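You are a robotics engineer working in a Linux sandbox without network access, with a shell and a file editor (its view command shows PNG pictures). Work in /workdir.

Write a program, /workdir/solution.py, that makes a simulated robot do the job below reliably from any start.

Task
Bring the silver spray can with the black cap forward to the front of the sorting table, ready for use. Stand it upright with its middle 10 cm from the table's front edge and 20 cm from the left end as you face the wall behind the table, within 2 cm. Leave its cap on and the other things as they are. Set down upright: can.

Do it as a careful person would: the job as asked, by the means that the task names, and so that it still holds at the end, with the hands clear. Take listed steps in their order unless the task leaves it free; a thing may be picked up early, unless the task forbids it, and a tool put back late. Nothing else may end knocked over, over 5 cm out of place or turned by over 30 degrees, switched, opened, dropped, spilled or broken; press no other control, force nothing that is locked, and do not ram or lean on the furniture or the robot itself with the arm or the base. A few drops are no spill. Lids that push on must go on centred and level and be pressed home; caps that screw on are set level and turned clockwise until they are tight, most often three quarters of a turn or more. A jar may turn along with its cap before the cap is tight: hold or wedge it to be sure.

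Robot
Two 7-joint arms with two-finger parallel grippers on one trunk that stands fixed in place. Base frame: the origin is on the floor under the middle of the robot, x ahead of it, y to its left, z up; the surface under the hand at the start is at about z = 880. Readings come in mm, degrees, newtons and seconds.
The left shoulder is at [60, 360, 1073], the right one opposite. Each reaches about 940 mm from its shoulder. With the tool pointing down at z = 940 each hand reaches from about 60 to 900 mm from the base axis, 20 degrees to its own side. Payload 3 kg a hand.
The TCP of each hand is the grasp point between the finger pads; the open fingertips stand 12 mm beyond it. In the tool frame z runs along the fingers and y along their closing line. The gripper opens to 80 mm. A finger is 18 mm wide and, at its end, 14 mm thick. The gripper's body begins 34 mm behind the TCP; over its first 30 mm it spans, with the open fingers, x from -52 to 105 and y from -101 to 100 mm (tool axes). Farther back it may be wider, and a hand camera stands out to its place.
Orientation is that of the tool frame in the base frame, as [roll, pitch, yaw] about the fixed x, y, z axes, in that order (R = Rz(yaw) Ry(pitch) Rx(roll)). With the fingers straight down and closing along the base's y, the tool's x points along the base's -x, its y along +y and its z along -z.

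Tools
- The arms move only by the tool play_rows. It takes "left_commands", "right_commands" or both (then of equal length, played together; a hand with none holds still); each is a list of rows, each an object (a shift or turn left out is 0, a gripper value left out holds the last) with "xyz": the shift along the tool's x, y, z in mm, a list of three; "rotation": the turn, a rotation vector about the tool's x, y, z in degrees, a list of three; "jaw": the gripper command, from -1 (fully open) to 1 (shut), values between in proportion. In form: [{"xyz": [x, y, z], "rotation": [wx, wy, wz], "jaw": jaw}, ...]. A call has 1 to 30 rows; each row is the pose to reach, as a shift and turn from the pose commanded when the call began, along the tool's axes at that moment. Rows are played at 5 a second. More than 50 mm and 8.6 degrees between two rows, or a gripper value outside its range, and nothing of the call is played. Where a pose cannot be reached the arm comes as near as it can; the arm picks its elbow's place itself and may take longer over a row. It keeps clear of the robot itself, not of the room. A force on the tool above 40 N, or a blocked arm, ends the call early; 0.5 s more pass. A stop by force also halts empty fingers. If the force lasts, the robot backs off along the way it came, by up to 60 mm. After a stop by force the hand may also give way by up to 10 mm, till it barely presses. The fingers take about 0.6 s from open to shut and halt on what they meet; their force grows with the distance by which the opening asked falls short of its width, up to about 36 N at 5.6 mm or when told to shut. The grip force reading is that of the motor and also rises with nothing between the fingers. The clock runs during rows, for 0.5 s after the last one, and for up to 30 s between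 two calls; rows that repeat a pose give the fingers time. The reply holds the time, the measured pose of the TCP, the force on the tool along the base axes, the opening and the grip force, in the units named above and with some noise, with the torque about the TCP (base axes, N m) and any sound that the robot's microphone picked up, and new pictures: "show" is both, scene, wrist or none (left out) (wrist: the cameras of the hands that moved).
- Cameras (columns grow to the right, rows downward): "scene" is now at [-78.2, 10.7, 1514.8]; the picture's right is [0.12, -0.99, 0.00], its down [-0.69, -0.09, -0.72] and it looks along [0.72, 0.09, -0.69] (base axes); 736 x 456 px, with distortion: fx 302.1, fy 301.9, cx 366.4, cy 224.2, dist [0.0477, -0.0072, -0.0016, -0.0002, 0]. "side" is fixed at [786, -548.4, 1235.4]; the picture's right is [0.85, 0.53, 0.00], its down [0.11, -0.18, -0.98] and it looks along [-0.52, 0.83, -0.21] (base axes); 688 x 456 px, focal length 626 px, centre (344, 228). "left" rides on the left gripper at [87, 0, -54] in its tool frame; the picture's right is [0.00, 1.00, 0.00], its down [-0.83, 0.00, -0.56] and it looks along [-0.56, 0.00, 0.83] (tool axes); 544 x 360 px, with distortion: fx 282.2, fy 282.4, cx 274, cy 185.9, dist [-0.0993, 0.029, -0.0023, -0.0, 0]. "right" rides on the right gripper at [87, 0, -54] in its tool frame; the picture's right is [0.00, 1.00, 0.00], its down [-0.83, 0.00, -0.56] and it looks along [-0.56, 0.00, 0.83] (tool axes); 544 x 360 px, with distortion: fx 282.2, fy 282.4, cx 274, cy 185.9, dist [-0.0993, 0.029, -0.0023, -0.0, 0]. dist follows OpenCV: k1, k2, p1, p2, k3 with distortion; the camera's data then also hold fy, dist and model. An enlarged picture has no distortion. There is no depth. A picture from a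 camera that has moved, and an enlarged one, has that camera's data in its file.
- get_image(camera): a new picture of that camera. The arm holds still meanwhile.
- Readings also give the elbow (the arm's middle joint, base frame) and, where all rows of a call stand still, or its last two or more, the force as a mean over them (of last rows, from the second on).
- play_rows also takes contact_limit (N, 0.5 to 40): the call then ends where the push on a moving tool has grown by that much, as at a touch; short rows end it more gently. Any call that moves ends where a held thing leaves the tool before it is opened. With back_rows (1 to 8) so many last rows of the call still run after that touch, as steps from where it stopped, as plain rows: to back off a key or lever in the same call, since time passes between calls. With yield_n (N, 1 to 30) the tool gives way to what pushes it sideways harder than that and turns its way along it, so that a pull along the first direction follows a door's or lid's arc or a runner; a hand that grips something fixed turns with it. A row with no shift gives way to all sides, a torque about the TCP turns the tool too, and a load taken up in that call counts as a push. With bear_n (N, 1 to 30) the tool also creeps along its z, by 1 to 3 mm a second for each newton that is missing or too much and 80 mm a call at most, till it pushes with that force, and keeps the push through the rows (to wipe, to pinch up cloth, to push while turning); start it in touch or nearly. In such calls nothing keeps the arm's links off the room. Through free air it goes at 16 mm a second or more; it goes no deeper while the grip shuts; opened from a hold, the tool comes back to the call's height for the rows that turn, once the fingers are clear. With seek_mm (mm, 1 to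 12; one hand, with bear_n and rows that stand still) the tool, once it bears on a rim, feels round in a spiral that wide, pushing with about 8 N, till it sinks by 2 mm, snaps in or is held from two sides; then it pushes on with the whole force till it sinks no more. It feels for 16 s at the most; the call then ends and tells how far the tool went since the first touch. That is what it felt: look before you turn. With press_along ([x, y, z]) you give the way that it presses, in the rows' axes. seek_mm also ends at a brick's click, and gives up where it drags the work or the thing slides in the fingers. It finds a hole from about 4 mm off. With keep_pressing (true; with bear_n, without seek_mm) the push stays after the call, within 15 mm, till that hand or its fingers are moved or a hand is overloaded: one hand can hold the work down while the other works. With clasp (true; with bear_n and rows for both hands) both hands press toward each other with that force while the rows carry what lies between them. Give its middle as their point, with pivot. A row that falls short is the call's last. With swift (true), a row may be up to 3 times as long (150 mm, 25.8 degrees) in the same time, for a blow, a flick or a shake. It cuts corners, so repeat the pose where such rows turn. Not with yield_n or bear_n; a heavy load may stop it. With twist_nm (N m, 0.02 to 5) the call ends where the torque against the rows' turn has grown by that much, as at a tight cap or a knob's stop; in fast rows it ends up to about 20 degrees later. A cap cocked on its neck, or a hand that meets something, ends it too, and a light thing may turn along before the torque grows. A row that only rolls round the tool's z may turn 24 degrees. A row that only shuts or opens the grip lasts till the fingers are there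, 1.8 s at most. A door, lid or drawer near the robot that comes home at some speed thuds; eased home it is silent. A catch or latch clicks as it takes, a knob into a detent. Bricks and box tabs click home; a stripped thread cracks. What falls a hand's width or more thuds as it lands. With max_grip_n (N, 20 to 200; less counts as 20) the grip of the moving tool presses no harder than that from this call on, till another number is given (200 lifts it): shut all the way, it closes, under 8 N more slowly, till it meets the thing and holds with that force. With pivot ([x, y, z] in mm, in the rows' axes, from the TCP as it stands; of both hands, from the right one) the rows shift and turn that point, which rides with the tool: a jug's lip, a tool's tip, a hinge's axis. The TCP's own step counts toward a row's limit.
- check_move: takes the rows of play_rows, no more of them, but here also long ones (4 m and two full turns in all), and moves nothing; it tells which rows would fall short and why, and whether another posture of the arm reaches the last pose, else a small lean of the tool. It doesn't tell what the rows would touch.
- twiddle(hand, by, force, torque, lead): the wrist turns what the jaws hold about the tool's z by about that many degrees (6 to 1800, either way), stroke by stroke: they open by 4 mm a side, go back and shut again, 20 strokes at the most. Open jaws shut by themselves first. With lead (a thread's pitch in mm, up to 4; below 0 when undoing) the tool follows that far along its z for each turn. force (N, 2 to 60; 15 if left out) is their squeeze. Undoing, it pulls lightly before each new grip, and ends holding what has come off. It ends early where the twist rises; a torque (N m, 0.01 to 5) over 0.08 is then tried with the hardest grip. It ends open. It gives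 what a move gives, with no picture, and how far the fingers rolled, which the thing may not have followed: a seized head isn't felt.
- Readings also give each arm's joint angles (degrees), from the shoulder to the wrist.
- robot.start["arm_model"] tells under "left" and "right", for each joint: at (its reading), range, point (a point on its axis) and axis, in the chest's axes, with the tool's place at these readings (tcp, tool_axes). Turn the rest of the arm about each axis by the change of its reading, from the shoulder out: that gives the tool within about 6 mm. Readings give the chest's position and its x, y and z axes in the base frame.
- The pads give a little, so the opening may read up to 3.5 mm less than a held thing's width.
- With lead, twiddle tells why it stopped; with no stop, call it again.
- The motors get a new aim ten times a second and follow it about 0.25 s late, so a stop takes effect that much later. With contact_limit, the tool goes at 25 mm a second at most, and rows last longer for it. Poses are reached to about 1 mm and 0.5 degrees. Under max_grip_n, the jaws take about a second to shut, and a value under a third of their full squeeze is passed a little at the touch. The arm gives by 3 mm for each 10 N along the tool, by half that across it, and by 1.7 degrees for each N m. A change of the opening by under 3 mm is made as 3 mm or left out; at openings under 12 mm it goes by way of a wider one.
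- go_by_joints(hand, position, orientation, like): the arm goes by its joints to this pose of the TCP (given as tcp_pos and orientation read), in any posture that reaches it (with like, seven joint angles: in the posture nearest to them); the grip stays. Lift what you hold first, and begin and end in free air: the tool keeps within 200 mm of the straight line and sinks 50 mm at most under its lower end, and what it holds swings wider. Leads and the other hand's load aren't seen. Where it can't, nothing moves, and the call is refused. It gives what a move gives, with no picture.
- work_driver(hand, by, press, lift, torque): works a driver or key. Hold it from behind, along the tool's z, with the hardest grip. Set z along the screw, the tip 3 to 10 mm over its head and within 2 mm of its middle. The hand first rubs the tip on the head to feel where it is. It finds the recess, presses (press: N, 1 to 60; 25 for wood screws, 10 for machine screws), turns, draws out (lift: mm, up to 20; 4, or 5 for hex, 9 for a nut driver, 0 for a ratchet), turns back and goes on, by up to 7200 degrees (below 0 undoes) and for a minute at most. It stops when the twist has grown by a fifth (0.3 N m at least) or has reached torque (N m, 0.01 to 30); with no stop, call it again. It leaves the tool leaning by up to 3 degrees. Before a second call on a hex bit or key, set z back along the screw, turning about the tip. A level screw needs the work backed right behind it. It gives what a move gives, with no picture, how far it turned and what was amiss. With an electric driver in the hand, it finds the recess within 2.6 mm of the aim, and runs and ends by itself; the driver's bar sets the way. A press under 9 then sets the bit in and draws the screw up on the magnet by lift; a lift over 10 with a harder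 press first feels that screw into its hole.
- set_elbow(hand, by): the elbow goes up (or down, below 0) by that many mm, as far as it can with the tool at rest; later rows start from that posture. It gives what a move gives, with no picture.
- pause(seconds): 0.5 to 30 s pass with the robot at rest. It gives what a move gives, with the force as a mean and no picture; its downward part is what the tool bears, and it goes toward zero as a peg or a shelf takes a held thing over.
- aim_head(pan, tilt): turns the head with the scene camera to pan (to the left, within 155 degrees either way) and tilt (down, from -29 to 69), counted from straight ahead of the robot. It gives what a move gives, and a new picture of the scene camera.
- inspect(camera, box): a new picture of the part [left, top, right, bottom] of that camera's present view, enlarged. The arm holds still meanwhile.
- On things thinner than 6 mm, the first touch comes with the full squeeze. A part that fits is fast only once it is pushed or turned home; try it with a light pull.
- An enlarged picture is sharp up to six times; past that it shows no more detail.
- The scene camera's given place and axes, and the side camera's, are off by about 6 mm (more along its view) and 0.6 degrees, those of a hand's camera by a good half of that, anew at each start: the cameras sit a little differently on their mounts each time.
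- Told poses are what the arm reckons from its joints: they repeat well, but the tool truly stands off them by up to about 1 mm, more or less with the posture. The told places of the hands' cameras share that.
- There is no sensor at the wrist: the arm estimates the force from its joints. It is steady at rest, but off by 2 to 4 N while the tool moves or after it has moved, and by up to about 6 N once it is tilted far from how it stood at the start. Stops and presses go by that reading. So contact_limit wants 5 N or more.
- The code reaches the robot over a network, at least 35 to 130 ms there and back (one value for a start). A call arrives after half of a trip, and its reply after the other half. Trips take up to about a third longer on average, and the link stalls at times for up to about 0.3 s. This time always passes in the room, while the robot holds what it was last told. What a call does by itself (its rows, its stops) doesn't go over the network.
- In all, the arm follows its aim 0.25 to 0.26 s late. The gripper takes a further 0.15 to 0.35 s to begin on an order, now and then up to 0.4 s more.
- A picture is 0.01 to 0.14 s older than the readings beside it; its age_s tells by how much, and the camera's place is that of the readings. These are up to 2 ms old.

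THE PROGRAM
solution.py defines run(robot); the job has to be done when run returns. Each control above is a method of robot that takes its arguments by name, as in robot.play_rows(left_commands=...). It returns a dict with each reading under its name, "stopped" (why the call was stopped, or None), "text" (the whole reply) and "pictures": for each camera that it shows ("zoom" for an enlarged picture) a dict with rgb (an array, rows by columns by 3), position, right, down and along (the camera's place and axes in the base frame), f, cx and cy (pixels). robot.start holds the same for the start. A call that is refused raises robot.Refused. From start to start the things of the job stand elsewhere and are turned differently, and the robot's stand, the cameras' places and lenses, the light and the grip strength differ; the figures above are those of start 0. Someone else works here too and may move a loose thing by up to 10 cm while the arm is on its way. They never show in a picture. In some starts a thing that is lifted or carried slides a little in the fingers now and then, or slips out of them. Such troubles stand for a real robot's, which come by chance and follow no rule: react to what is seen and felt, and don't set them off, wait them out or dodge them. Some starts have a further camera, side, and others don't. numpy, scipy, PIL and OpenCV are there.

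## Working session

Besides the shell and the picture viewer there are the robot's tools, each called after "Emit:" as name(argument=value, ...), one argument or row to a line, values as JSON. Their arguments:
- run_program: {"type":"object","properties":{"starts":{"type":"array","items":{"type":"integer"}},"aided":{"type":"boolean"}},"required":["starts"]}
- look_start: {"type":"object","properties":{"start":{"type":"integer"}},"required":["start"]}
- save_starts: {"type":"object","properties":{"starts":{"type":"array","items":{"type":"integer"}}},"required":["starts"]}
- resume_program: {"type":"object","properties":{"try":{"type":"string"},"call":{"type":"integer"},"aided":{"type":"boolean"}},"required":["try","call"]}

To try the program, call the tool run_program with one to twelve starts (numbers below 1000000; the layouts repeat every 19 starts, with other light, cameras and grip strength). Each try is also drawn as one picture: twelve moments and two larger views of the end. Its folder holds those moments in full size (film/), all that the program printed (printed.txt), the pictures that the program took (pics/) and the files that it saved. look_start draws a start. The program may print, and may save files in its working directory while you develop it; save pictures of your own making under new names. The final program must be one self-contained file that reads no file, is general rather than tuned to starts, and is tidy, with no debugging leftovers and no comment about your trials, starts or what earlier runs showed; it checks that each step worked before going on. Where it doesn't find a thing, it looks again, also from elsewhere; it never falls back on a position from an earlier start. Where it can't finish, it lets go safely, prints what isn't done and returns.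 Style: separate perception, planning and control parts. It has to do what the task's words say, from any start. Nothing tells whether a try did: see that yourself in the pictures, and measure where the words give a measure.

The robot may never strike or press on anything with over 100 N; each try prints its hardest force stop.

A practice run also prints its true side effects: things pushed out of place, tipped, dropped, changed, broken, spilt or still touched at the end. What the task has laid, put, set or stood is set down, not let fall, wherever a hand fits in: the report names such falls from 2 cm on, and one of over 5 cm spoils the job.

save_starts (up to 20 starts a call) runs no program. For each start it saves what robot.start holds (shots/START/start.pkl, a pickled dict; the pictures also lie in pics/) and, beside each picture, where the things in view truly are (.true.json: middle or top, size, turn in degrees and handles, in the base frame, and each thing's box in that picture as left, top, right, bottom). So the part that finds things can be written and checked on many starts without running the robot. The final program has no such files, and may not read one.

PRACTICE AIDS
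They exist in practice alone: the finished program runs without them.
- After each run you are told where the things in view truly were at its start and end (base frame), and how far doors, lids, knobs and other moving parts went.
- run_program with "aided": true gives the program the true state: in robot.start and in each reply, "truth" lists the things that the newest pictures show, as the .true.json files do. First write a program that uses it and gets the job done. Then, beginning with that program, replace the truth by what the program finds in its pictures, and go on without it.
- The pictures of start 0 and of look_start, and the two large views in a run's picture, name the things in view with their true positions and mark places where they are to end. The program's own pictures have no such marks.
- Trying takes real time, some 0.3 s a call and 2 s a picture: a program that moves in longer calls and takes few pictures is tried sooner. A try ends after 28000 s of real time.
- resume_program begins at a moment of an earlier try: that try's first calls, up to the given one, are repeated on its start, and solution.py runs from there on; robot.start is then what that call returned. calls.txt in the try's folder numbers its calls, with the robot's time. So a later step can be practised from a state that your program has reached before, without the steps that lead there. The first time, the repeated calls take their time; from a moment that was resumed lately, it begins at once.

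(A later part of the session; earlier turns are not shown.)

```bash
cd /workdir/dev/src; cat 0_head.py 1_see.py
```

```text
"""Stand the silver spray can 10 cm from the table's front edge and 20 cm from its left end.

The table's edges, the bins and the can are measured in pictures. One hand takes the can from
the side, by its body, so that nothing pulls on the cap. It carries the can low over the table,
sets it down by touch and withdraws; the result is measured, and corrected if need be. A can that
slides in the fingers is set down and gripped anew; one that has fallen over is stood up first.

Lengths are in mm and in the base frame, unless something else is said.
"""
from contextlib import suppress
from dataclasses import dataclass, replace
from typing import NamedTuple

import cv2
import numpy as np
from scipy.spatial.transform import Rotation

UP = np.array([0.0, 0.0, 1.0])
TABLE_Z = 880.0
FROM_FRONT, FROM_LEFT, TOLERANCE = 100.0, 200.0, 20.0

CAN_RADIUS, CAP_RADIUS = 32.0, 22.0
SHOULDER_H, NECK_H, CAN_H = 150.0, 165.0, 200.0
BIN_H = 155.0


class Setback(Exception):
    """A step did not work out; the job goes on from a fresh look."""


# ------------------------------------------------------------------------------------------------
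# Geometry. These helpers work alike on single items and on stacks of them.
# ------------------------------------------------------------------------------------------------

def norm(v):
    return np.linalg.norm(v, axis=-1)


def unit(v):
    return v / np.maximum(norm(v), 1e-9)[..., None]


def dot(a, b):
    return (a * b).sum(-1)


def turned(rot, v):
    return np.einsum("...ij,...j->...i", rot, v)


def inverse(rot):
    return np.swapaxes(rot, -1, -2)


def spin(axis, angle):
    """Rotation matrix about a unit axis, by an angle in radians."""
    cross = np.cross(np.eye(3), axis)
    angle = np.asarray(angle, float)[..., None, None]
    return np.eye(3) + np.sin(angle) * cross + (1 - np.cos(angle)) * (cross @ cross)


def rotation_vector(rot):
    return Rotation.from_matrix(rot).as_rotvec()


def rotation_matrix(vector):
    return Rotation.from_rotvec(vector).as_matrix()


class Pose(NamedTuple):
    """The tool's place and axes."""
    pos: np.ndarray
    rot: np.ndarray

    def raised(self, height):
        return Pose(self.pos + height * UP, self.rot)

    def at_height(self, z):
        return Pose(self.pos * (1, 1, 0) + z * UP, self.rot)

    def shifted(self, offset):
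        """Moved by an offset that is given in the pose's own axes."""
        return Pose(self.pos + self.rot @ offset, self.rot)

    def backed(self, distance):
        return self.shifted(np.array([0.0, 0.0, -distance]))

    def toward(self, other, share):
        turn = rotation_vector(other.rot @ inverse(self.rot))
        return Pose(self.pos + share * (other.pos - self.pos),
                    rotation_matrix(share * turn) @ self.rot)

    def pick(self, index):
        return Pose(self.pos[index], self.rot[index])


class Can(NamedTuple):
    """The middle of the can's bottom, and the direction from there to its cap."""
    foot: np.ndarray
    axis: np.ndarray

    def angle_to(self, direction):
        return np.degrees(np.arccos(np.clip(self.axis @ direction, -1, 1)))

    @property
    def stands(self):
        return self.angle_to(UP) < 15

    @property
    def middle(self):
        return self.foot + CAN_H / 2 * self.axis

    @property
    def lowest_z(self):
        return self.foot[2] - CAN_RADIUS * norm(self.axis[:2])

    def in_tool_frame(self, tool):
        return Can(tool.rot.T @ (self.foot - tool.pos), tool.rot.T @ self.axis)

    def in_base_frame(self, tool):
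        return Can(tool.pos + tool.rot @ self.foot, tool.rot @ self.axis)


@dataclass
class Table:
    """The table's own frame begins at its front left corner: x to the wall, y to the left."""
    corner: np.ndarray
    heading: float
    depth: float = np.inf
    bins_front: float = np.inf
    bins_left: float = -np.inf

    @property
    def rot(self):
        return spin(UP, self.heading)

    def local(self, points):
        return (points - self.corner) @ self.rot

    def point(self, x, y, z=0.0):
        return np.stack(np.broadcast_arrays(x, y, z), -1) @ self.rot.T + self.corner

    @property
    def goal(self):
        return self.point(FROM_FRONT, -FROM_LEFT)


# ------------------------------------------------------------------------------------------------
# Perception
# ------------------------------------------------------------------------------------------------

CAN_LIKENESS = 0.45    # the least score of a sighting, on a scale from 0 to 1
LYING_LIKENESS = 0.6   # a white finger with its dark pad looks somewhat like a lying can
PAD_LIKENESS = 0.6

# The corners of an open finger's dark pad as its hand's camera sees them, in the tool frame.
PAD_OUTLINE = np.array([(9, 40.7, 9.3), (9, 49.2, 9.3), (9, 49.2, -6.7), (9, 47.3, -6.7),
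                        (-9, 48.8, -5.4), (-9, 41.8, -5.4)])
PAD_EDGES = ((0, 1), (1, 2), (3, 4), (4, 5))


class View:
    """A picture with its camera. Colour is held as log brightness, warmth and greenness."""

    def __init__(self, picture, shift=0.0):
        self.pos = np.asarray(picture["position"], float) + shift
        self.axes = np.array([picture["right"], picture["down"], picture["along"]], float)
        self.focal = np.array([picture["f"], picture.get("fy", picture["f"])], float)
        self.centre = np.array([picture["cx"], picture["cy"]], float)
        self.dist = np.asarray(picture.get("dist", np.zeros(5)), float)
        rgb = cv2.GaussianBlur(np.asarray(picture["rgb"], np.float32), (0, 0), 0.8)
        red, green, blue = np.moveaxis(np.log(rgb + 10), -1, 0)
        colour = np.dstack([(red + green + blue) / 3, red - blue, green - (red + blue) / 2])
        grey = (abs(colour[..., 1]) < 0.35) & (colour[..., 0] > np.percentile(colour[..., 0], 25))
        if grey.any():
            colour[..., 1:] -= np.median(colour[grey][:, 1:], 0)
        self.colour = colour

    def colour_at(self, points):
        """The colour in which points appear; NaN for those outside the picture."""
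        local = ((points - self.pos) @ self.axes.T).astype(np.float32)
        depth = np.maximum(local[..., 2], 1)
        x, y = local[..., 0] / depth, local[..., 1] / depth
        k1, k2, p1, p2, k3 = self.dist.tolist()
        r2 = np.minimum(x * x + y * y, 9)
        gain = 1 + r2 * (k1 + r2 * (k2 + r2 * k3))
        u = (x * gain + 2 * p1 * x * y + p2 * (r2 + 2 * x * x)) * self.focal[0] + self.centre[0]
        v = (y * gain + 2 * p2 * x * y + p1 * (r2 + 2 * y * y)) * self.focal[1] + self.centre[1]
        height, width = self.colour.shape[:2]
        inside = ((local[..., 2] > 1) & (r2 < 3.5)
                  & (u >= 0) & (u <= width - 1) & (v >= 0) & (v <= height - 1))
        if not inside.any():
            return np.full(points.shape, np.nan)
        u, v = (np.where(inside, w, 0).astype(np.float32).reshape(len(w), -1) for w in (u, v))
        colour = cv2.remap(self.colour, u, v, cv2.INTER_LINEAR).reshape(points.shape)
        colour[~inside] = np.nan
        return colour

    def step_across(self, points, tangents, slack):
        """Colour on one side of a line less that on the other, a pixel or slack mm from it."""
        rays = points - self.pos
        offset = np.maximum(slack, 1.2 * norm(rays) / self.focal[0])[..., None]
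        offset = offset * unit(np.cross(tangents, rays))
        return self.colour_at(points + offset) - self.colour_at(points - offset)


def is_wood(colour):
    return (colour[..., 1] > 0.3) & (colour[..., 2] > -0.08)


def is_grey(colour):
    return norm(colour[..., 1:]) < 0.4


def is_bin(colour):
    return (colour[..., 1] < -0.4) | (colour[..., 2] < -0.3)


def ramp(value, zero, one):
    return np.clip((value - zero) / (one - zero), 0, 1)


def seen_mean(values, least):
    """Row means over what is in the picture; too few values count as padded with zeros."""
    return np.nansum(values, 1) / np.maximum(np.isfinite(values).sum(1), least)


def climb(score, start, spread, rounds=12, samples=240):
    """Maximise score(parameters, slack) by sampling ever more closely about the best found."""
    random = np.random.default_rng(0)
    best, cover = np.asarray(start, float), np.diag(np.square(spread, dtype=float))
    for slack in np.linspace(0.5, 0, rounds) * spread[0] * 0.75 ** np.arange(rounds):
        trials = random.multivariate_normal(best, cover, samples)
        trials[0] = best
        elite = trials[np.argsort(-score(trials, slack))[:samples // 10]]
        cover = 0.7 * (elite - best).T @ (elite - best) / len(elite) + 0.3 * cover
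        best = elite[:len(elite) // 3].mean(0)
    return best, score(best[None], 0.0)[0]


def mount_error(view, tool):
    """How far a hand's camera sits from its told place (tool axes), by the open fingers' pads."""
    shares = np.linspace(0.12, 0.88, 8)[:, None]
    points, tangents = [], []
    for side in (1, -1):
        corners = PAD_OUTLINE * (1, side, 1)
        for a, b in PAD_EDGES:
            points.append(corners[a] + shares * (corners[b] - corners[a]))
            tangents.append(np.tile(side * (corners[b] - corners[a]), (len(shares), 1)))
    points, tangents = np.concatenate(points), np.concatenate(tangents) @ tool.rot.T

    def score(errors, slack):
        places = (points - errors[:, None]) @ tool.rot.T + tool.pos
        rise = np.nan_to_num(view.step_across(places, tangents, slack)[..., 0])
        return np.tanh(np.maximum(rise, 0) / 0.3).mean(1)

    error, likeness = climb(score, np.zeros(3), (4, 3, 4), samples=500)
    return error, likeness


def rough_table(view):
    """The table's corner and heading from a wide view, or None."""
    x, y = np.meshgrid(np.arange(0, 1400, 4.0), np.arange(-1000, 800, 4.0))
    wood = is_wood(view.colour_at(np.dstack([x, y, np.full_like(x, TABLE_Z)]))).astype(np.uint8)
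    wood = cv2.morphologyEx(wood, cv2.MORPH_OPEN, np.ones((5, 5), np.uint8))
    count, labels, stats, _ = cv2.connectedComponentsWithStats(wood)
    if count < 2 or stats[1:, cv2.CC_STAT_AREA].max() < 5000:
        return None
    top = labels == 1 + stats[1:, cv2.CC_STAT_AREA].argmax()
    points = np.stack([x[top], y[top], np.full(top.sum(), TABLE_Z)], 1)

    def corner_at(heading):
        local = points @ spin(UP, heading)
        left = np.percentile(local[:, 1], 99.7)
        front = np.percentile(local[local[:, 1] > left - 50, 0], 1)
        on_edges = (abs(local[:, 0] - front - 8) < 8).sum() + 2 * (local[:, 1] > left - 12).sum()
        return on_edges, Table(spin(UP, heading) @ (front, left, TABLE_Z), heading)

    return max(map(corner_at, np.radians(np.arange(-30, 30.1, 1))), key=lambda pair: pair[0])[1]


def wood_edge(view, starts, outward, length):
    """Where the wood ends along scans that run outward from the starts: points on one line."""
    steps = np.arange(0, length, 0.5)
    colour = view.colour_at(starts[:, None] + steps[:, None] * outward)
    points = []
    for start, wood, seen in zip(starts, is_wood(colour), np.isfinite(colour[..., 0])):
        solid = np.flatnonzero(np.convolve(wood, np.ones(16), "full")[:len(wood)] >= 16)
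        if len(solid) and solid[-1] + 10 < len(steps) and seen[solid[-1] + 10]:
            points.append(start + steps[solid[-1]] * outward)
    if len(points) < 12:
        return None
    points = np.array(points)
    along, out = points @ np.cross(UP, outward), points @ outward
    rests = out - np.linspace(-0.15, 0.15, 121)[:, None] * along
    agree = (abs(rests[:, :, None] - rests[:, None, :]) < 2).reshape(-1, len(points))
    on_line = agree[agree.sum(1).argmax()]
    return points[on_line] if on_line.sum() >= 12 else None


def measure_corner(view, table):
    """The table's corner and heading from a view down onto the corner, or None."""
    ahead, leftward = table.rot.T[:2]
    stations = np.arange(50, 330, 6.0)
    front = wood_edge(view, table.point(120, -stations), -ahead, 200)
    left = wood_edge(view, table.point(stations, -90), leftward, 180)
    if front is None or left is None:
        return None
    spread = np.concatenate([left - left.mean(0), np.cross(front - front.mean(0), UP)])
    ahead = np.linalg.svd(spread, full_matrices=False)[2][0]
    ahead = ahead * np.sign(ahead[0])
    leftward = np.cross(UP, ahead)
    if max((front @ ahead).std(), (left @ leftward).std()) > 2.5:
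        return None
    corner = (front @ ahead).mean() * ahead + (left @ leftward).mean() * leftward + TABLE_Z * UP
    table = Table(corner, np.arctan2(ahead[1], ahead[0]))
    # From outside the corner, the table's wooden sides would pass for its top.
    x, y, _ = table.local(view.pos)
    return table if x > 15 and y < -15 else None


def measure_surroundings(view, table):
    """The table with its back edge and the extent of the bins filled in, or None."""
    back = wood_edge(view, table.point(350, -np.arange(15, 430, 6.0)), table.rot[:, 0], 600)
    if back is None:
        return None
    depth = table.local(back)[:, 0].mean()
    x, y = np.meshgrid(np.arange(20, depth, 2.0), np.arange(-800, -20, 2.0))
    colour = view.colour_at(table.point(x, y))
    vivid = cv2.morphologyEx(is_bin(colour).astype(np.uint8), cv2.MORPH_OPEN, np.ones((7, 7)))
    # Near its foot a bin mirrors the wood and looks almost grey.
    bins = cv2.dilate(vivid, np.ones((25, 25))) & (is_bin(colour) | (colour[..., 1] < 0.05))
    bins = cv2.morphologyEx(bins, cv2.MORPH_OPEN, np.ones((30, 30))) > 0
    if not bins.any():
        return replace(table, depth=depth)
    return replace(table, depth=depth, bins_front=x[bins].min() - 3, bins_left=y[bins].max() + 3)


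def can_likeness(view, feet, axes, slack):
    """How well the picture shows a black-capped silver can, for each of these placings."""
    feet, axes = feet[:, None], axes[:, None]
    sight = view.pos - feet
    rise = dot(sight, axes)
    radial = sight - rise[..., None] * axes
    facing, distance = unit(radial), norm(radial)
    sideways = np.cross(axes, facing)

    def surface(heights, radius, angles):
        outward = np.cos(angles)[..., None] * facing + np.sin(angles)[..., None] * sideways
        return feet + np.asarray(heights)[..., None] * axes + radius * outward, outward

    def contrast(points, tangents):
        step = norm(view.step_across(points, tangents, slack) * (1, 1.3, 1.3))
        return step / (step + 0.12)

    def flanks(heights, radius):
        graze = np.arccos(np.minimum(radius / distance, 1))
        return np.concatenate([contrast(surface(heights, radius, side * graze)[0], axes)
                               for side in (1, -1)], 1)

    def ring(height, radius, degrees):
        points, outward = surface(height, radius, np.radians(degrees))
        return contrast(points, np.cross(axes, outward))

    def patch(heights, radius):
        heights, degrees = (grid.ravel() for grid in np.meshgrid(heights, (-35, 0, 35)))
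        return view.colour_at(surface(heights, radius, np.radians(degrees))[0])

    arc = np.linspace(-55, 55, 7)
    from_above = np.where(rise > CAN_H, 180, 0)
    outline = np.concatenate([
        flanks(np.linspace(15, SHOULDER_H - 4, 9), CAN_RADIUS),
        flanks(np.linspace(NECK_H + 8, CAN_H - 4, 5), CAP_RADIUS),
        ring(NECK_H, CAP_RADIUS, arc), ring(CAN_H, CAP_RADIUS, arc + from_above),
        ring(SHOULDER_H, CAN_RADIUS, arc[1:-1]), ring(0.0, CAN_RADIUS, arc[1:-1])], 1)

    cap = patch((174, 183, 192), CAP_RADIUS)
    metal = np.concatenate([patch((155, 159), 27), patch((70, 100, 130), CAN_RADIUS)], 1)
    darker = seen_mean(metal[..., 0], 1)[:, None] - cap[..., 0]
    black = seen_mean(ramp(darker, 0.1, 0.45) * ramp(norm(cap[..., 1:]), 0.5, 0.3), 6)
    brighter = metal[..., 0] - seen_mean(cap[..., 0], 1)[:, None]
    silver = seen_mean(ramp(brighter, 0.05, 0.35) * ramp(norm(metal[..., 1:]), 0.5, 0.3), 6)
    return seen_mean(outline, 26) * black * silver


def fit_resting_can(view, guess, spread, free_height):
    """Refine the place of a can that stands or lies on the table; gives it and its score."""
    def placings(trials):
        axes = spin(UP, np.radians(trials[:, 3])) @ guess.axis
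        return guess.middle + trials[:, :3] - CAN_H / 2 * axes, axes

    def score(trials, slack):
        return can_likeness(view, *placings(trials), slack)

    spreads = spread, spread, 3.0 if free_height else 0.0, 0.0 if guess.stands else spread / 2
    best, likeness = climb(score, np.zeros(4), spreads)
    feet, axes = placings(best[None])
    return Can(feet[0], axes[0]), likeness


def standing_guesses(view, spots):
    """Feet and axes of the cans that stand on these spots with their necks in the picture."""
    feet = spots[np.isfinite(view.colour_at(spots + NECK_H * UP)[:, 0])]
    return feet, np.broadcast_to(UP, feet.shape)


def lying_guesses(view, spots):
    """The same for cans that lie there, any way round, where a grey body shows beside wood."""
    middles = spots + CAN_RADIUS * UP
    middles = middles[is_grey(view.colour_at(middles))][::3]
    axes = spin(UP, np.radians(np.arange(0, 360, 6)))[:, 0]
    feet = middles[:, None] - CAN_H / 2 * axes
    line = feet[:, :, None] + np.linspace(20, SHOULDER_H - 15, 4)[:, None] * axes[:, None]
    aside = 1.5 * CAN_RADIUS * unit(np.cross(axes[:, None], line - view.pos))
    body = view.colour_at(line)
    wood = is_wood(view.colour_at(np.concatenate([line + aside, line - aside], 2)))
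    likely = is_grey(body).all(2) & (np.ptp(body[..., 0], axis=2) < 0.7) & (wood.mean(2) > 0.6)
    return feet[likely], np.broadcast_to(axes, feet.shape)[likely]


def find_can(view, table):
    """Search the table for the can; gives the best sighting, or None."""
    x, y = np.meshgrid(np.arange(10, table.depth, 6.0), np.arange(-800, -10, 6.0))
    spots = table.point(x.ravel(), y.ravel())
    found, best = None, 0.0
    for guesses, least in ((standing_guesses, CAN_LIKENESS), (lying_guesses, LYING_LIKENESS)):
        feet, axes = guesses(view, spots)
        scores = can_likeness(view, feet, axes, 4.5)
        for _ in range(min(len(feet), 3)):
            guess = Can(feet[scores.argmax()], axes[scores.argmax()])
            scores[norm(feet - guess.foot) < 30] = 0
            can, likeness = fit_resting_can(view, guess, 5.0, free_height=False)
            if likeness > max(best, least):
                found, best = can, likeness
    return found


def fit_held_can(view, tool, guess):
    """The can between the fingers, which may have slid or swung there; gives it and its score."""
    grip_height = dot(tool.pos - guess.foot, guess.axis)
    pinch = guess.foot + grip_height * guess.axis
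    sideways = tool.rot.T[1:]

    def placings(trials):
        slide, shift, lean = trials[:, :1], trials[:, 1:3], trials[:, 3:]
        axes = unit(guess.axis + np.radians(lean) @ sideways)
        return pinch + shift @ sideways - (grip_height + slide) * axes, axes

    def score(trials, slack):
        between_pads = ramp(abs(trials[:, 1]), 8, 4) * ramp(abs(trials[:, 2]), 25, 12)
        return between_pads * can_likeness(view, *placings(trials), slack)

    fits = [climb(score, np.zeros(5), (3, 1, 2, 1, 2), rounds=14)]
    fits += [climb(score, (slide, 0, 0, 0, 0), (5, 1.5, 4, 4, 7), rounds=18)
             for slide in (10, 20, 30)]
    best, likeness = max(fits, key=lambda fit: fit[1])
    feet, axes = placings(best[None])
    return Can(feet[0], axes[0]), likeness
```

```bash
cd /workdir/dev/src; cat 2_plan.py 3_ctl.py
```

```text
# ------------------------------------------------------------------------------------------------
# Planning
# ------------------------------------------------------------------------------------------------

GRIP_H = 110.0        # above the can's foot: on the body, and over its centre of mass
GRIP_AHEAD = 0.5      # the can's axis lies this far beyond the TCP, and so just clear of the palm
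STAND_OFF = 150.0     # the straight approach begins this far from the grip
HIGH_Z = 1175.0       # with the TCP at this height the whole hand is higher than the can
LIFT = 27.0           # enough to pass over flat things on the table
WITHDRAW = 90.0
LEFT_ROOM = 590.0     # the arms keep within these distances of the table's left end
RIGHT_ROOM = 1080.0
MAST, MAST_RADIUS = np.array([-150.0, 0.0]), 70.0
SHOULDER_RADIUS = 135.0
MIN_CLEARANCE = 6.0
FAR = 5000.0

# The can as it is meant to be held, in the tool frame: along x, with its cap on the camera's side.
GOOD_HOLD = Can(np.array([-GRIP_H, 0.0, GRIP_AHEAD]), np.array([1.0, 0.0, 0.0]))

# The hand as balls: x, y, z in the tool frame, and radius.
HAND_BALLS = np.array(
    [(0, y, z, 31) for y in (-71, -35, 0, 35, 71) for z in (-65, -90)]
    + [(x, y, -46, 12) for x in (-12, 12) for y in (-90, 90)]
    + [(0, side * y, z, r) for side in (-1, 1) for y, z, r in ((47, 3, 12), (53, -20, 15))]
    + [(88, 0, -56, 22), (52, 0, -72, 14), (-36, 0, -54, 22)], float)


def angle_about(axis, source, target):
    """The turn about an axis that takes one vector to another."""
    return np.arctan2(np.cross(source, target) @ axis,
                      dot(source, target) - (source @ axis) * (target @ axis))


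def two_turns(outer, inner, source, target, branch):
    """The turns about two crossing axes that take source to target; NaN where none do."""
    cos, normal = outer @ inner, np.cross(outer, inner)
    a = (cos * (source @ inner) - target @ outer) / (cos * cos - 1)
    b = (cos * (target @ outer) - source @ inner) / (cos * cos - 1)
    square = (dot(source, source) - a * a - b * b - 2 * a * b * cos) / (normal @ normal)
    c = branch * np.sqrt(np.where(square >= 0, square, np.nan))
    between = a[:, None] * outer + b[:, None] * inner + c[:, None] * normal
    return angle_about(outer, between, target), angle_about(inner, source, between)


class ArmModel:
    """Kinematics and bulk of one arm. Joint angles are in radians, one posture to a row."""

    def __init__(self, start, hand):
        model = start["arm_model"][hand]
        chest, origin = np.array(start["chest axes"]).T, np.array(start["chest position"])
        self.hand = hand
        self.side = 1 if hand == "left" else -1
        self.home = np.radians(model["at"])
        self.low, self.high = np.radians(model["range"]).T
        self.points = np.array(model["point"]) @ chest.T + origin
        self.axes = unit(np.array(model["axis"]) @ chest.T)
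        self.tool = Pose(chest @ model["tcp"] + origin, chest @ np.array(model["tool_axes"]).T)
        self.balls, self.radii = self._bulk()

    def _bulk(self):
        """Balls that fill the links: their centres link by link, and all their radii."""
        shoulder, upper, elbow, wrist, flange = self.points[[1, 2, 3, 4, 6]]
        ahead = self.tool.rot[:, 2]
        forearm = self.axes[4] * np.sign(self.axes[4] @ (wrist - elbow))
        inward = -self.side * self.axes[5]
        hub = flange + ahead * ((wrist - flange) @ ahead)
        links = {
            2: [((shoulder + upper) / 2, 68)] + [(elbow + t * self.axes[3], 62) for t in (-55, 55)],
            4: [(wrist - along * forearm + across * inward, radius) for along, across, radius in (
                (330, 0, 62), (275, 0, 62), (220, 0, 62), (170, 50, 50), (115, 80, 45),
                (60, 85, 48), (0, 80, 56))],
            5: [(wrist, 60), ((wrist + hub) / 2, 60), (hub, 56), (hub - 35 * ahead, 54)],
            6: [(hub + 55 * ahead, 50), (hub + 90 * ahead, 50)]
            + [(self.tool.pos + self.tool.rot @ ball[:3], ball[3]) for ball in HAND_BALLS]}
        centres = {link: np.array([c for c, _ in balls]) for link, balls in links.items()}
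        return centres, np.array([r for balls in links.values() for _, r in balls], float)

    def _frames(self, joints):
        rot, shift, frames = np.eye(3), np.zeros(3), []
        for axis, point, angle in zip(self.axes, self.points, (joints - self.home).T):
            turn = spin(axis, angle)
            shift = shift + turned(rot, point - turn @ point)
            rot = rot @ turn
            frames.append((rot, shift))
        return frames

    def pose(self, joints):
        rot, shift = self._frames(joints)[-1]
        return Pose(rot @ self.tool.pos + shift, rot @ self.tool.rot)

    def centres(self, joints):
        frames = self._frames(joints)
        return np.concatenate([balls @ inverse(frames[link][0]) + frames[link][1][:, None]
                               for link, balls in self.balls.items()], 1)

    def jacobian(self, joints):
        """Tool motion (metres, radians) for each joint's turn."""
        frames = self._frames(joints)
        tcp = frames[-1][0] @ self.tool.pos + frames[-1][1]
        columns = []
        for (rot, shift), axis, point in zip(frames, self.axes, self.points):
            lever = (tcp - rot @ point - shift) / 1000
            columns.append(np.concatenate([np.cross(rot @ axis, lever), rot @ axis], 1))
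        return np.stack(columns, -1)

    def play(self, joints):
        """Degrees left to the nearest joint stop."""
        return np.degrees(np.minimum(joints - self.low, self.high - joints).min(-1))

    def follow(self, joints, target):
        """Go to nearby poses with the least joint motion, as the arm does in rows.

        Gives the postures, by how much they miss, and the agility: the Jacobian's least gain."""
        def error():
            pose = self.pose(joints)
            return np.concatenate([(target.pos - pose.pos) / 1000,
                                   rotation_vector(target.rot @ inverse(pose.rot))], 1)

        def step(jacobian, wanted):
            square = jacobian @ inverse(jacobian) + 1e-5 * np.eye(6)
            weights = np.linalg.solve(square, wanted[..., None])[..., 0]
            return np.clip(turned(inverse(jacobian), weights), -0.4, 0.4)

        wanted = error()
        midway = self.jacobian(joints + step(self.jacobian(joints), wanted) / 2)
        joints = joints + step(midway, wanted)
        joints = joints + step(midway, error())
        agility = np.sqrt(abs(np.linalg.eigvalsh(midway @ inverse(midway))[:, 0]))
        return joints, 1000 * norm(error()[:, :3]), agility

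    def postures(self, pose, spacing=8.0):
        """All postures that reach a pose, sampled along the last joint's range."""
        shoulder, elbow, wrist, flange = self.points[[0, 3, 4, 6]]
        axes = self.axes
        turn7 = np.arange(self.low[6], self.high[6], np.radians(spacing)) - self.home[6]
        whole, undo7 = pose.rot @ self.tool.rot.T, spin(axes[6], -turn7)
        rot6 = whole @ undo7
        reach = (undo7 @ (wrist - flange) + flange - self.tool.pos) @ whole.T + pose.pos - shoulder
        fore, upper = wrist - elbow, shoulder - elbow
        r_fore, r_upper = norm(np.cross(fore, axes[3])), norm(np.cross(upper, axes[3]))
        cos = ((r_fore ** 2 + r_upper ** 2 + ((fore - upper) @ axes[3]) ** 2 - dot(reach, reach))
               / (2 * r_fore * r_upper))
        bend = np.arccos(np.where(abs(cos) <= 1, cos, np.nan))
        along, across = np.tile(axes[2], (len(turn7), 1)), np.tile(axes[1], (len(turn7), 1))
        found = []
        for turn4 in angle_about(axes[3], fore, upper) + np.array([bend, -bend]):
            rot4 = spin(axes[3], turn4)
            for wrist_branch in (1, -1):
                turn5, turn6 = two_turns(axes[4], axes[5], turned(inverse(rot6), -reach),
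                                         inverse(rot4) @ upper - fore, wrist_branch)
                rot3 = rot6 @ inverse(rot4 @ spin(axes[4], turn5) @ spin(axes[5], turn6))
                for shoulder_branch in (1, -1):
                    turn1, turn2 = two_turns(axes[0], axes[1], along, rot3 @ axes[2],
                                             shoulder_branch)
                    rest = inverse(spin(axes[0], turn1) @ spin(axes[1], turn2)) @ rot3
                    turn3 = angle_about(axes[2], across, rest @ axes[1])
                    found.append(np.stack([turn1, turn2, turn3, turn4, turn5, turn6, turn7], 1))
        joints = (np.concatenate(found) + self.home - self.low) % (2 * np.pi) + self.low
        return joints[self.play(joints) > 3]


def box_distance(points, low, high):
    outside = np.maximum(np.subtract(low, points), np.subtract(points, high))
    return norm(np.maximum(outside, 0)) + np.minimum(outside.max(-1), 0)


def upright_distance(table, points):
    """Distance from what rises beside the working space: the wall and the bins."""
    local = table.local(points)
    bins = box_distance(local, (table.bins_front, -FAR, -FAR), (FAR, table.bins_left, BIN_H))
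    return np.minimum(bins, table.depth - local[..., 0])


def clearance(arm, joints, table, headroom=0.0):
    """The arm's least distance from the room and the robot; the table counts headroom higher."""
    centres = arm.centres(joints)
    local = table.local(centres)
    distance = np.minimum.reduce([
        upright_distance(table, centres),
        box_distance(local, (0, -FAR, -FAR), (FAR, 0, headroom)),
        LEFT_ROOM - local[..., 1],
        RIGHT_ROOM + local[..., 1],
        norm(centres[..., :2] - MAST) - MAST_RADIUS,
        norm(centres[..., :2] - arm.points[0, :2] * (1, -1)) - SHOULDER_RADIUS,
        arm.side * centres[..., 1] + 360]) - arm.radii
    outer = slice(len(arm.balls[2]) + len(arm.balls[4]), None)
    from_base = centres[:, outer] - arm.points[0]
    from_base[..., 2] = np.maximum(from_base[..., 2], 0)
    own_base = norm(from_base) - arm.radii[outer] - SHOULDER_RADIUS
    return np.minimum(distance.min(-1), own_base.min(-1))


class Outlook(NamedTuple):
    """The worst that a motion meets: clearance (mm), joint play (degrees), and agility."""
    clearance: np.ndarray
    play: np.ndarray
    agility: np.ndarray

    def plus(self, other):
        return Outlook(*np.minimum(self, other))

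    def pick(self, index):
        return Outlook(*(part[index] for part in self))

    @property
    def merit(self):
        merit = (np.minimum(self.clearance, 40) + np.minimum(self.play, 15)
                 + 200 * np.minimum(self.agility, 0.08))
        return np.where((self.clearance > MIN_CLEARANCE) & (self.play > 1), merit, -np.inf)


def rehearse(arm, joints, poses, table, steps=6):
    """Follow straight lines through the poses; gives the last postures and the outlook."""
    outlook = Outlook(*np.full((3, len(joints)), np.inf))
    for source, target in zip(poses, poses[1:]):
        for share in np.arange(1, steps + 1) / steps:
            joints, miss, agility = arm.follow(joints, source.toward(target, share))
            play = np.where(miss < 2, arm.play(joints), 0)
            outlook = outlook.plus(Outlook(clearance(arm, joints, table), play, agility))
    return joints, outlook


def swing_clearance(arm, source, targets, table):
    """Clearance of joint-space moves that are to pass higher than the can, wherever it is."""
    return np.min([clearance(arm, source + share * (targets - source), table, CAN_H)
                   for share in np.linspace(0.1, 1, 10)], 0)


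def level_axes(azimuth):
    """Tool axes with the fingers level, pointing this way (radians), and the camera on top."""
    return spin(UP, azimuth) @ np.array([[0.0, 0, 1], [0, -1, 0], [1, 0, 0]])


def downward_axes(table, lean=0.0):
    """Tool axes with the fingers down, leaning back toward the robot by so many degrees."""
    return table.rot @ spin(np.array([0.0, 1, 0]), np.radians(lean)) @ np.diag([-1.0, 1, -1])


def levelled(rot, turn=0.0):
    """Level tool axes that close along the same line as these, then turned about the vertical."""
    return level_axes(np.arctan2(rot[..., 0, 1], -rot[..., 1, 1]) + turn)


def holding_pose(can, rot, held=GOOD_HOLD):
    """The pose, with about these axes, at which the tool holds this can in the given way."""
    rot = rotation_matrix(np.cross(rot @ held.axis, can.axis)) @ rot
    return Pose(can.foot, rot).shifted(-held.foot)


def grip_choices(can, table):
    """Tool axes all round the can, from the side or, if it lies, from above; and their angles."""
    if can.stands:
        plain, angles = level_axes(table.heading), np.radians(np.arange(-120, 121, 5))
    else:
        plain = np.stack([can.axis, np.cross(can.axis, UP), -UP], 1)
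        angles = np.radians(np.arange(-20, 21, 5))
    return spin(can.axis, angles) @ plain, angles


def destination(can, table):
    """Where the can is to stand next: at its place or, if it lies, first about where it is."""
    if can.stands:
        return table.goal
    x, y, _ = table.local(can.middle)
    return table.point(max(x, 2 * CAN_RADIUS), min(y, -2 * CAN_RADIUS))


def approach_poses(grip):
    """The way from above to the grip."""
    return [grip.backed(STAND_OFF).at_height(HIGH_Z), grip.backed(STAND_OFF), grip]


def carry_stages(first, last, legs):
    """The lifted can and the tool's axes, leg by leg between two poses of the can's foot."""
    stages = [first.toward(last, leg / legs).raised(LIFT) for leg in range(legs + 1)]
    return [(Can(stage.pos, stage.rot[..., 0]), stage.rot) for stage in stages]


def carry_poses(grip, foot, rot):
    """The way from the grip to the release with these axes, and clear of the can again."""
    stages = carry_stages(grip.shifted(GOOD_HOLD.foot), Pose(foot, rot), legs=2)
    release = holding_pose(Can(foot, UP), rot)
    away = release.backed(WITHDRAW)
    return [grip, *(holding_pose(*stage) for stage in stages), release, away,
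            away.at_height(HIGH_Z)]


def parking_pose(table, side):
    return Pose(np.array([420.0, side * 470.0, TABLE_Z + 400]), downward_axes(table))


def corner_view_poses(table):
    """Poses at which the hand's camera looks straight down from inside the table's corner."""
    return [Pose(table.point(*place), downward_axes(table, lean=34.0))
            for place in ((120.0, -80.0, 310.0), (170.0, -140.0, 340.0), (130.0, -200.0, 380.0))]


def overview_poses(table):
    """Poses at which the hand's camera looks along the table toward the wall."""
    return [Pose(table.point(x, y, 390.0), downward_axes(table))
            for x, y in ((290.0, -220.0), (100.0, -220.0), (200.0, -80.0), (100.0, -400.0))]


def plan_swing(arm, now, pose, table):
    """The handiest posture that the arm can swing to, at a high pose or short of it; or None."""
    homeward = unit((arm.points[0] - pose.pos) * (1, 1, 0))
    for shortfall in np.arange(0.0, 200.0, 30.0):
        joints = arm.postures(Pose(pose.pos + shortfall * homeward, pose.rot), spacing=3.0)
        margin = swing_clearance(arm, now, joints, table)
        joints, margin = joints[margin > -10], margin[margin > -10]
        if len(joints):
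            merit = (np.minimum(margin, 30) + np.minimum(arm.play(joints), 20)
                     - 5 * norm(joints - now) - 5 * norm(joints - arm.home))
            return joints[merit.argmax()]
    return None


def plan_withdrawal(arm, now, pose, table):
    """The way from a low pose back and up to where the hand is higher than the can."""
    ways = [[pose, pose.backed(back), pose.backed(back).at_height(HIGH_Z)]
            for back in (WITHDRAW, 60.0, STAND_OFF, 0.0)]
    return next((way for way in ways if passable(arm, now, way, table)), ways[0])[1:]


def passable(arm, now, poses, table):
    outlook = rehearse(arm, now[None], poses, table, steps=10)[1]
    return outlook.clearance[0] > MIN_CLEARANCE


class Plan(NamedTuple):
    merit: float
    hand: str
    hover_joints: np.ndarray
    grip_rot: np.ndarray


def plan_releases(arm, joints, grips, table, foot):
    """For each gripping posture, the best way to face at the release: its outlook and axes."""
    turns = np.radians([0, -15, 15, -30, 30, -50, 50, -70, 70])
    index = np.repeat(np.arange(len(joints)), len(turns))
    turns = np.tile(turns, len(joints))
    rots = levelled(grips.rot[index], turns)
    _, outlook = rehearse(arm, joints[index], carry_poses(grips.pick(index), foot, rots), table)
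    merit = (outlook.merit - 2 * abs(turns)).reshape(len(joints), -1)
    best = merit.argmax(1) + merit.shape[1] * np.arange(len(joints))
    return outlook.pick(best), rots[best]


def plan_grip(arm, now, table, can):
    """The best grip for one arm that also gets the can to its destination, or None."""
    rots, angles = grip_choices(can, table)
    found = [arm.postures(holding_pose(can, rot)) for rot in rots]
    joints, index = np.concatenate(found), np.repeat(range(len(rots)), [len(f) for f in found])
    free = clearance(arm, joints, table) > MIN_CLEARANCE
    if not free.any():
        return None
    joints, index = joints[free], index[free]
    grips = holding_pose(can, rots[index])

    hover, outlook = rehearse(arm, joints, approach_poses(grips)[::-1], table)
    swing = swing_clearance(arm, now, hover, table)
    outlook = outlook.plus(outlook._replace(
        clearance=np.minimum(clearance(arm, joints, table), 3 * swing)))
    effort = norm(hover - now) + 2 * abs(angles[index])
    best = np.argsort(effort - outlook.merit)[:120]
    hover, grips, outlook, effort = hover[best], grips.pick(best), outlook.pick(best), effort[best]

    joints, inward = rehearse(arm, hover, approach_poses(grips), table, steps=12)
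    onward, _ = plan_releases(arm, joints, grips, table, destination(can, table))
    merit = outlook.plus(inward).plus(onward).merit - effort
    k = merit.argmax()
    return Plan(merit[k], arm.hand, hover[k], grips.rot[k]) if np.isfinite(merit[k]) else None


# ------------------------------------------------------------------------------------------------
# Control
# ------------------------------------------------------------------------------------------------

FAST, BRISK, CAREFUL, GENTLE, SLOW, CREEP = 35.0, 25.0, 15.0, 9.0, 6.0, 3.5   # mm from row to row
MAX_ROWS = 30
FULL_GAP, OPEN_GAP = 80.0, 76.0
GRIP_GAP = 2 * CAN_RADIUS - 4   # fingers that shut all the way would flip a slipping can over
TOUCH_FORCE = 6.0


def roll_pitch_yaw(rot):
    """In degrees; exact also where the pitch is a right angle, as it is with level fingers."""
    yaw = np.arctan2(rot[1, 0], rot[0, 0])
    rest = spin(UP, -yaw) @ rot
    return np.degrees([np.arctan2(-rest[1, 2], rest[1, 1]),
                       np.arctan2(-rest[2, 0], rest[0, 0]), yaw]).tolist()


def line_rows(source, target, step):
    """Rows along a straight line, with a soft start and end."""
    shift = source.rot.T @ (target.pos - source.pos)
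    turn = np.degrees(rotation_vector(source.rot.T @ target.rot))
    count = int(np.ceil(1.3 * max(norm(shift), 5.5 * norm(turn), 1) / step))
    times = np.arange(1, count + 1) / count
    shares = (times + (1 - np.cos(np.pi * times)) / 2) / 2
    return [{"xyz": (s * shift).tolist(), "rotation": (s * turn).tolist()} for s in shares]


class Link:
    """The robot with its latest readings."""

    def __init__(self, robot):
        self.robot = robot
        self.readings = dict(robot.start)

    def call(self, control, **arguments):
        try:
            reply = getattr(self.robot, control)(**arguments)
        except self.robot.Refused as refusal:
            raise Setback(f"the robot refused {control}: {refusal}") from None
        self.readings.update(reply)
        return reply

    def scene_views(self):
        """Pictures from the head: as it stands, then turned this way and that."""
        yield View(self.call("get_image", camera="scene")["pictures"]["scene"])
        for pan in (20.0, -20.0, 0.0):
            yield View(self.call("aim_head", pan=pan, tilt=45.0)["pictures"]["scene"])


class Hand:
    """One arm with its gripper and camera."""

    def __init__(self, link, name):
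        self.link, self.name = link, name
        self.model = ArmModel(link.robot.start, name)
        self.mount, self.mount_likeness = np.zeros(3), PAD_LIKENESS
        self._calibrate(link.robot.start["pictures"].get(name))

    def _reading(self, name):
        return np.array(self.link.readings[f"{self.name}_{name}"], float)

    @property
    def pose(self):
        rot = Rotation.from_euler("xyz", self._reading("orientation"), degrees=True).as_matrix()
        return Pose(self._reading("tcp_pos"), rot)

    @property
    def joints(self):
        return np.radians(self._reading("joint angles"))

    @property
    def gap(self):
        return float(self._reading("finger_gap"))

    @property
    def holds_can(self):
        return GRIP_GAP + 1 < self.gap < 2 * CAN_RADIUS + 4

    def _play(self, rows, **options):
        """Play rows; gives the reason for a stop, or None."""
        commands = {f"{self.name}_commands": rows[:MAX_ROWS]}
        return self.link.call("play_rows", **commands, **options)["stopped"]

    def _calibrate(self, picture):
        """Keep the camera's place from the picture that shows the open fingers best."""
        if picture is not None and self.gap > 78 and self.mount_likeness < 0.95:
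            error, likeness = mount_error(View(picture), self.pose)
            if likeness > self.mount_likeness:
                self.mount, self.mount_likeness = error, likeness

    def look(self):
        picture = self.link.call("get_image", camera=self.name)["pictures"][self.name]
        self._calibrate(picture)
        return View(picture, self.pose.rot @ self.mount)

    def glide(self, target, step, within=4.0):
        """Go straight to a pose; a stop on the way or a shortfall is a setback."""
        source = self.pose
        legs = 1 + len(line_rows(source, target, step)) // (MAX_ROWS - 2)
        for leg in range(1, legs + 1):
            stopped = self._play(line_rows(self.pose, source.toward(target, leg / legs), step))
            if stopped:
                raise Setback(stopped)
        if norm(self.pose.pos - target.pos) > within:
            raise Setback(f"the {self.name} hand fell short of its aim")

    def press_to(self, target):
        """Creep toward a pose; tells whether a touch ended the move."""
        return bool(self._play(line_rows(self.pose, target, CREEP), contact_limit=TOUCH_FORCE))

    def swing(self, joints):
        """Go by the joints, in hops short enough to keep to the line that was checked."""
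        source = self.joints
        hops = int(np.ceil(abs(joints - source).max() / np.radians(50)))
        for hop in range(1, hops + 1):
            posture = source + (joints - source) * hop / hops
            pose = self.model.pose(posture[None]).pick(0)
            stopped = self.link.call(
                "go_by_joints", hand=self.name, position=pose.pos.tolist(),
                orientation=roll_pitch_yaw(pose.rot), like=np.degrees(posture).tolist())["stopped"]
            if stopped:
                raise Setback(stopped)

    def grip(self):
        self._play([{"jaw": 1 - 2 * GRIP_GAP / FULL_GAP}] * 3)

    def open(self):
        if self.gap < OPEN_GAP:
            self._play([{"jaw": -1.0}] * 3)
        if self.gap < OPEN_GAP:
            raise Setback(f"the {self.name} fingers did not open")
```

```bash
cd /workdir/dev/src; cat 4_job.py; echo ------; cat 9_dbg.py; echo ------; cat 9_lay.py
```

```text
# ------------------------------------------------------------------------------------------------
# The job
# ------------------------------------------------------------------------------------------------

ATTEMPTS = 20
GOOD_ENOUGH = 0.4 * TOLERANCE   # the rest is left for errors of measurement
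APPROACH_STOPS = (110.0, 75.0, 45.0, 20.0, 0.0)
CARRY_LEG = 30.0
MAX_SLIDE, MAX_TILT = 10.0, 5.0


def first_found(findings, complaint):
    found = next(filter(None, findings), None)
    if found is None:
        raise Setback(complaint)
    return found


class Job:
    def __init__(self, robot):
        self.link = Link(robot)
        self.hands = {name: Hand(self.link, name) for name in ("left", "right")}
        self.scout = self.hands["left"]
        self.worker = None       # the hand that is at the can
        self.table = None
        self.held = None         # the can in the worker's tool frame
        self.surface = TABLE_Z   # the height at which the can rested when it was taken

    def run(self):
        for _ in range(ATTEMPTS):
            try:
                self.let_go()
                self.table = self.table or self.survey()
                can, measured = self.locate_can()
                miss = norm(can.foot - self.table.goal)
                if measured and can.stands and miss < GOOD_ENOUGH:
                    with suppress(Setback):
                        self.park(self.worker or self.scout, self.table)
                    print(f"Done: the can stands {miss:.0f} mm from its place, with its cap on.")
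                    return
                self.take(can)
                self.carry(destination(can, self.table))
            except Setback as setback:
                print(f"Setback: {setback}.")
        try:
            self.let_go()
        except Setback as setback:
            print(f"The hand could not be taken clear of the can: {setback}.")
        print("Not done: the can was not seen standing upright at its place.")

    # Looking ------------------------------------------------------------------------------------

    def scout_views(self, poses, table):
        """Pictures from the scout's camera at one pose after the other."""
        self.park(self.hands["right"], table)
        self.worker = None
        for pose in poses:
            self.go_high(self.scout, pose, table)
            yield self.scout.look()

    def survey(self):
        """Find the table with the head, then measure it from close by with a hand's camera."""
        rough = first_found(map(rough_table, self.link.scene_views()), "the table is not in sight")
        views = self.scout_views(corner_view_poses(rough), rough)
        table = first_found((measure_corner(view, rough) for view in views),
                            "the table's corner could not be measured")
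        views = self.scout_views(overview_poses(table), table)
        return first_found((measure_surroundings(view, table) for view in views),
                           "the table's back edge could not be measured")

    def can_views(self):
        """Ever more views of the table, each with whether it is near enough to measure by."""
        yield (self.worker or self.scout).look(), True
        yield next(self.link.scene_views()), False
        for view in self.scout_views(overview_poses(self.table), self.table):
            yield view, True
        self.park(self.scout, self.table)
        for view in self.link.scene_views():
            yield view, False

    def locate_can(self):
        for view, near in self.can_views():
            can = find_can(view, self.table)
            if can is not None:
                return can, near
        raise Setback("the can is not in sight")

    def sight_can(self, expected, leeway):
        """Measure the can anew with the worker's camera; it has to be about as expected."""
        can, likeness = fit_resting_can(self.worker.look(), expected, leeway / 2.5,
                                        free_height=True)
        if likeness < CAN_LIKENESS or norm((can.middle - expected.middle)[:2]) > leeway:
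            raise Setback("the can is not where it was seen before")
        return can

    def check_hold(self):
        """Note how the can sits in the fingers; once upright, it must not slide or swing there."""
        hand = self.worker
        if not hand.holds_can:
            raise Setback("the can is not in the fingers")
        view, tool = hand.look(), hand.pose
        expected = self.held.in_base_frame(tool)
        can, likeness = fit_held_can(view, tool, expected)
        if likeness > CAN_LIKENESS:
            self.held = can.in_tool_frame(tool)
        slide, swing = dot(tool.pos - can.foot, can.axis) - GRIP_H, can.angle_to(expected.axis)
        if expected.stands and (likeness < CAN_LIKENESS or slide > MAX_SLIDE or swing > MAX_TILT):
            raise Setback("the can has slid in the fingers")

    # Moving the empty hands ---------------------------------------------------------------------

    def go_high(self, hand, pose, table):
        """Go to a pose that is higher than the can, on a way that is so, too."""
        if hand.pose.pos[2] < HIGH_Z - 10:
            hand.glide(hand.pose.at_height(HIGH_Z), FAST, within=30)
        joints = plan_swing(hand.model, hand.joints, pose, table)
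        if joints is None:
            raise Setback(f"the {hand.name} arm has no clear way")
        if abs(joints - hand.joints).max() > np.radians(5):
            hand.swing(joints)

    def park(self, hand, table):
        self.go_high(hand, parking_pose(table, hand.model.side), table)

    # Handling the can ---------------------------------------------------------------------------

    def choose_grip(self, can):
        """The better of the two arms' plans; the arm that is at work has a small lead."""
        plans = [plan_grip(hand.model, hand.joints, self.table, can)
                 for hand in self.hands.values()]
        if not any(plans):
            raise Setback("no hand can reach the can")
        at_work = (self.worker or self.scout).name
        return max(filter(None, plans), key=lambda plan: plan.merit + 3 * (plan.hand == at_work))

    def take(self, can):
        """Come up to the can, looking again at each step, and grip its body."""
        plan = self.choose_grip(can)
        for hand in self.hands.values():
            if hand.name != plan.hand:
                self.park(hand, self.table)
        hand = self.worker = self.hands[plan.hand]
        hand.swing(plan.hover_joints)

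        can = self.sight_can(can, leeway=15.0)
        _, stand_off, grip = approach_poses(holding_pose(can, plan.grip_rot))
        if not passable(hand.model, hand.joints, [hand.pose, stand_off, grip], self.table):
            raise Setback("the way to the can is not clear")
        hand.glide(stand_off, BRISK)
        for distance in APPROACH_STOPS:
            can = self.sight_can(can, leeway=10.0 if distance > 30 else 5.0)
            hand.glide(holding_pose(can, plan.grip_rot).backed(distance), CAREFUL, within=3)
        can = self.sight_can(can, leeway=5.0)
        self.surface, self.held = can.lowest_z, can.in_tool_frame(hand.pose)
        hand.grip()
        self.check_hold()

    def carry(self, spot):
        """Bring the can upright and just over a spot, low, checking the hold after each leg."""
        hand = self.worker
        grip = hand.pose
        foot = np.append(spot[:2], self.surface)
        outlook, rots = plan_releases(hand.model, hand.joints[None], grip.pick(None), self.table,
                                      foot)
        if outlook.clearance[0] < MIN_CLEARANCE:
            raise Setback("the way to the can's place is not clear")
        first, last = grip.shifted(self.held.foot), Pose(foot, rots[0])
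        turn = norm(rotation_vector(last.rot @ first.rot.T))
        legs = 1 + int(max(norm(last.pos - first.pos), CAN_H * turn) / CARRY_LEG)
        for can, rot in carry_stages(first, last, legs) + [(Can(foot + 10 * UP, UP), last.rot)]:
            hand.glide(holding_pose(can, rot, self.held), GENTLE)
            self.check_hold()
        hand.glide(holding_pose(Can(foot + 6 * UP, UP), last.rot, self.held), SLOW)

    def set_down(self):
        """Lower the held can, right where it is, till the table bears it."""
        hand = self.worker
        can = self.held.in_base_frame(hand.pose)
        if can.stands and can.angle_to(UP) > MAX_TILT:
            upright = Can(np.append(can.foot[:2], self.surface + 6), UP)
            pose = holding_pose(upright, hand.pose.rot, self.held)
            if passable(hand.model, hand.joints, [hand.pose, pose], self.table):
                with suppress(Setback):
                    hand.glide(pose, SLOW)
        for _ in range(3):
            touched = hand.press_to(hand.pose.raised(-max(self.can_height(), 0) - 5))
            if not hand.holds_can or (touched and self.can_height() < 3):
                return

    def can_height(self):
        return self.held.in_base_frame(self.worker.pose).lowest_z - self.surface

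    def let_go(self):
        """Set down what the worker holds, and take the hand back and up."""
        hand = self.worker
        if hand is None:
            return
        if self.held is not None and hand.holds_can:
            self.set_down()
        self.held = None
        hand.open()
        if hand.pose.pos[2] < HIGH_Z - 20:
            back, up = plan_withdrawal(hand.model, hand.joints, hand.pose, self.table)
            hand.glide(back, CAREFUL, within=20)
            hand.glide(up, FAST, within=20)


def run(robot):
    Job(robot).run()
------


np.set_printoptions(precision=1, suppress=True, linewidth=200)
_job = [None]
Can.mid = property(lambda c: c.foot + NECK_H / 2 * c.axis)
Can.tilt = property(lambda c: c.angle_to(UP))
import builtins
_log = open('log.txt', 'w')
def print(*a):
    builtins.print(*a, file=_log, flush=True)
    if not str(a[0]).startswith(' '): builtins.print(*a)
def _truth():
    T = {t['name']: t for t in _job[0].link.readings.get('truth', [])}
    t = T.get('capped cleaner can')
    return (np.array(t['centre']), t['tilt']) if t else (np.full(3, np.nan), None)
def _wrap(name, show):
    f = globals()[name]
    def g(*a, **k):
        r = f(*a, **k); print(' ', name, show(r, *a, **k)); return r
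    globals()[name] = g
def _can(r, *a, **k):
    c, t = _truth()
    return r[0] and '%s az %.0f tilt %.1f s %.2f err %s truetilt %s' % (r[0].mid, np.degrees(np.arctan2(r[0].axis[1], r[0].axis[0])), r[0].tilt, r[1], r[0].mid - c, t)
_fit = fit_resting_can
def _sight(self, expected, leeway, f=Job.sight_can):
    global fit_resting_can
    _wrap('fit_resting_can', _can)
    try: return f(self, expected, leeway)
    finally: fit_resting_can = _fit
Job.sight_can = _sight
_wrap('find_can', lambda r, *a: _can((r, 0))); _wrap('fit_held_can', lambda r, v, tool, g: (_can(r), tool.rot.T @ (r[0].foot - tool.pos), _job[0].worker.gap))
for _n in ('rough_table', 'measure_corner', 'measure_surroundings'):
    _wrap(_n, lambda t, *a: t and '%s %.2f deg depth %.0f bins %.0f %.0f' % (t.corner, np.degrees(t.heading), t.depth, t.bins_front, t.bins_left))
_wrap('plan_grip', lambda p, *a: p and (p.hand, round(p.merit), round(np.degrees(np.arctan2(p.grip_rot[1, 2], p.grip_rot[0, 2]))), np.degrees(p.hover_joints).round()))
_call = Link.call
def _logged(self, control, **k):
    r = _call(self, control, **k)
    if control in ('play_rows', 'go_by_joints'):
        h = _job[0].hands[k.get('hand') or ('left' if 'left_commands' in k else 'right')]
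        tb = _job[0].table
        print('     ', r.get('time_s'), h.name[0], 'J' if 'like' in k else 'R', h.pose.pos, np.degrees(h.joints).round(), self.readings[h.name + '_ft_force'], h.gap, self.readings[h.name + '_finger_force'],
              tb and 'clr %.0f' % clearance(h.model, h.joints[None], tb)[0], r['stopped'] or '', 'off %.0f' % abs(np.degrees(h.joints) - k['like']).max() if 'like' in k else '', r.get('sound', ''))
    return r
Link.call = _logged
def run(robot):
    _job[0] = Job(robot); _job[0].run()
    print(' mounts', [(h.mount, round(h.mount_likeness, 2)) for h in _job[0].hands.values()])
    print('END', _job[0].table and _job[0].table.goal, _truth())
------


_laid = []
_carry0 = Job.carry
def _topple(self, spot):
    if _laid: return _carry0(self, spot)
    _laid.append(1)
    hand = self.worker
    rnd = np.random.default_rng(int(abs(self.link.robot.start['left_tcp_pos'][0]) * 10))
    foot = self.held.in_base_frame(hand.pose).foot
    u = rnd.uniform(0.1, 1.0)
    while u < 1 and self.table.local(foot + u * (spot - foot))[0] > self.table.depth - 230: u += .05
    _carry0(self, foot + min(u, 1) * (spot - foot))
    self.set_down(); self.held = None; hand.open()
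    p = hand.pose
    hand.glide(p.backed(70), CAREFUL, 30); hand._play([{'jaw': 1.0}] * 3)
    hand.glide(p.backed(70).raised(25), CAREFUL, 30)
    try: hand.glide(p.backed(-15).raised(25), CAREFUL, 30)
    except Setback: pass
    hand.glide(p.raised(25), CAREFUL, 30)
    raise Setback('FAKE topple')
Job.carry = _topple
ATTEMPTS = 7
```

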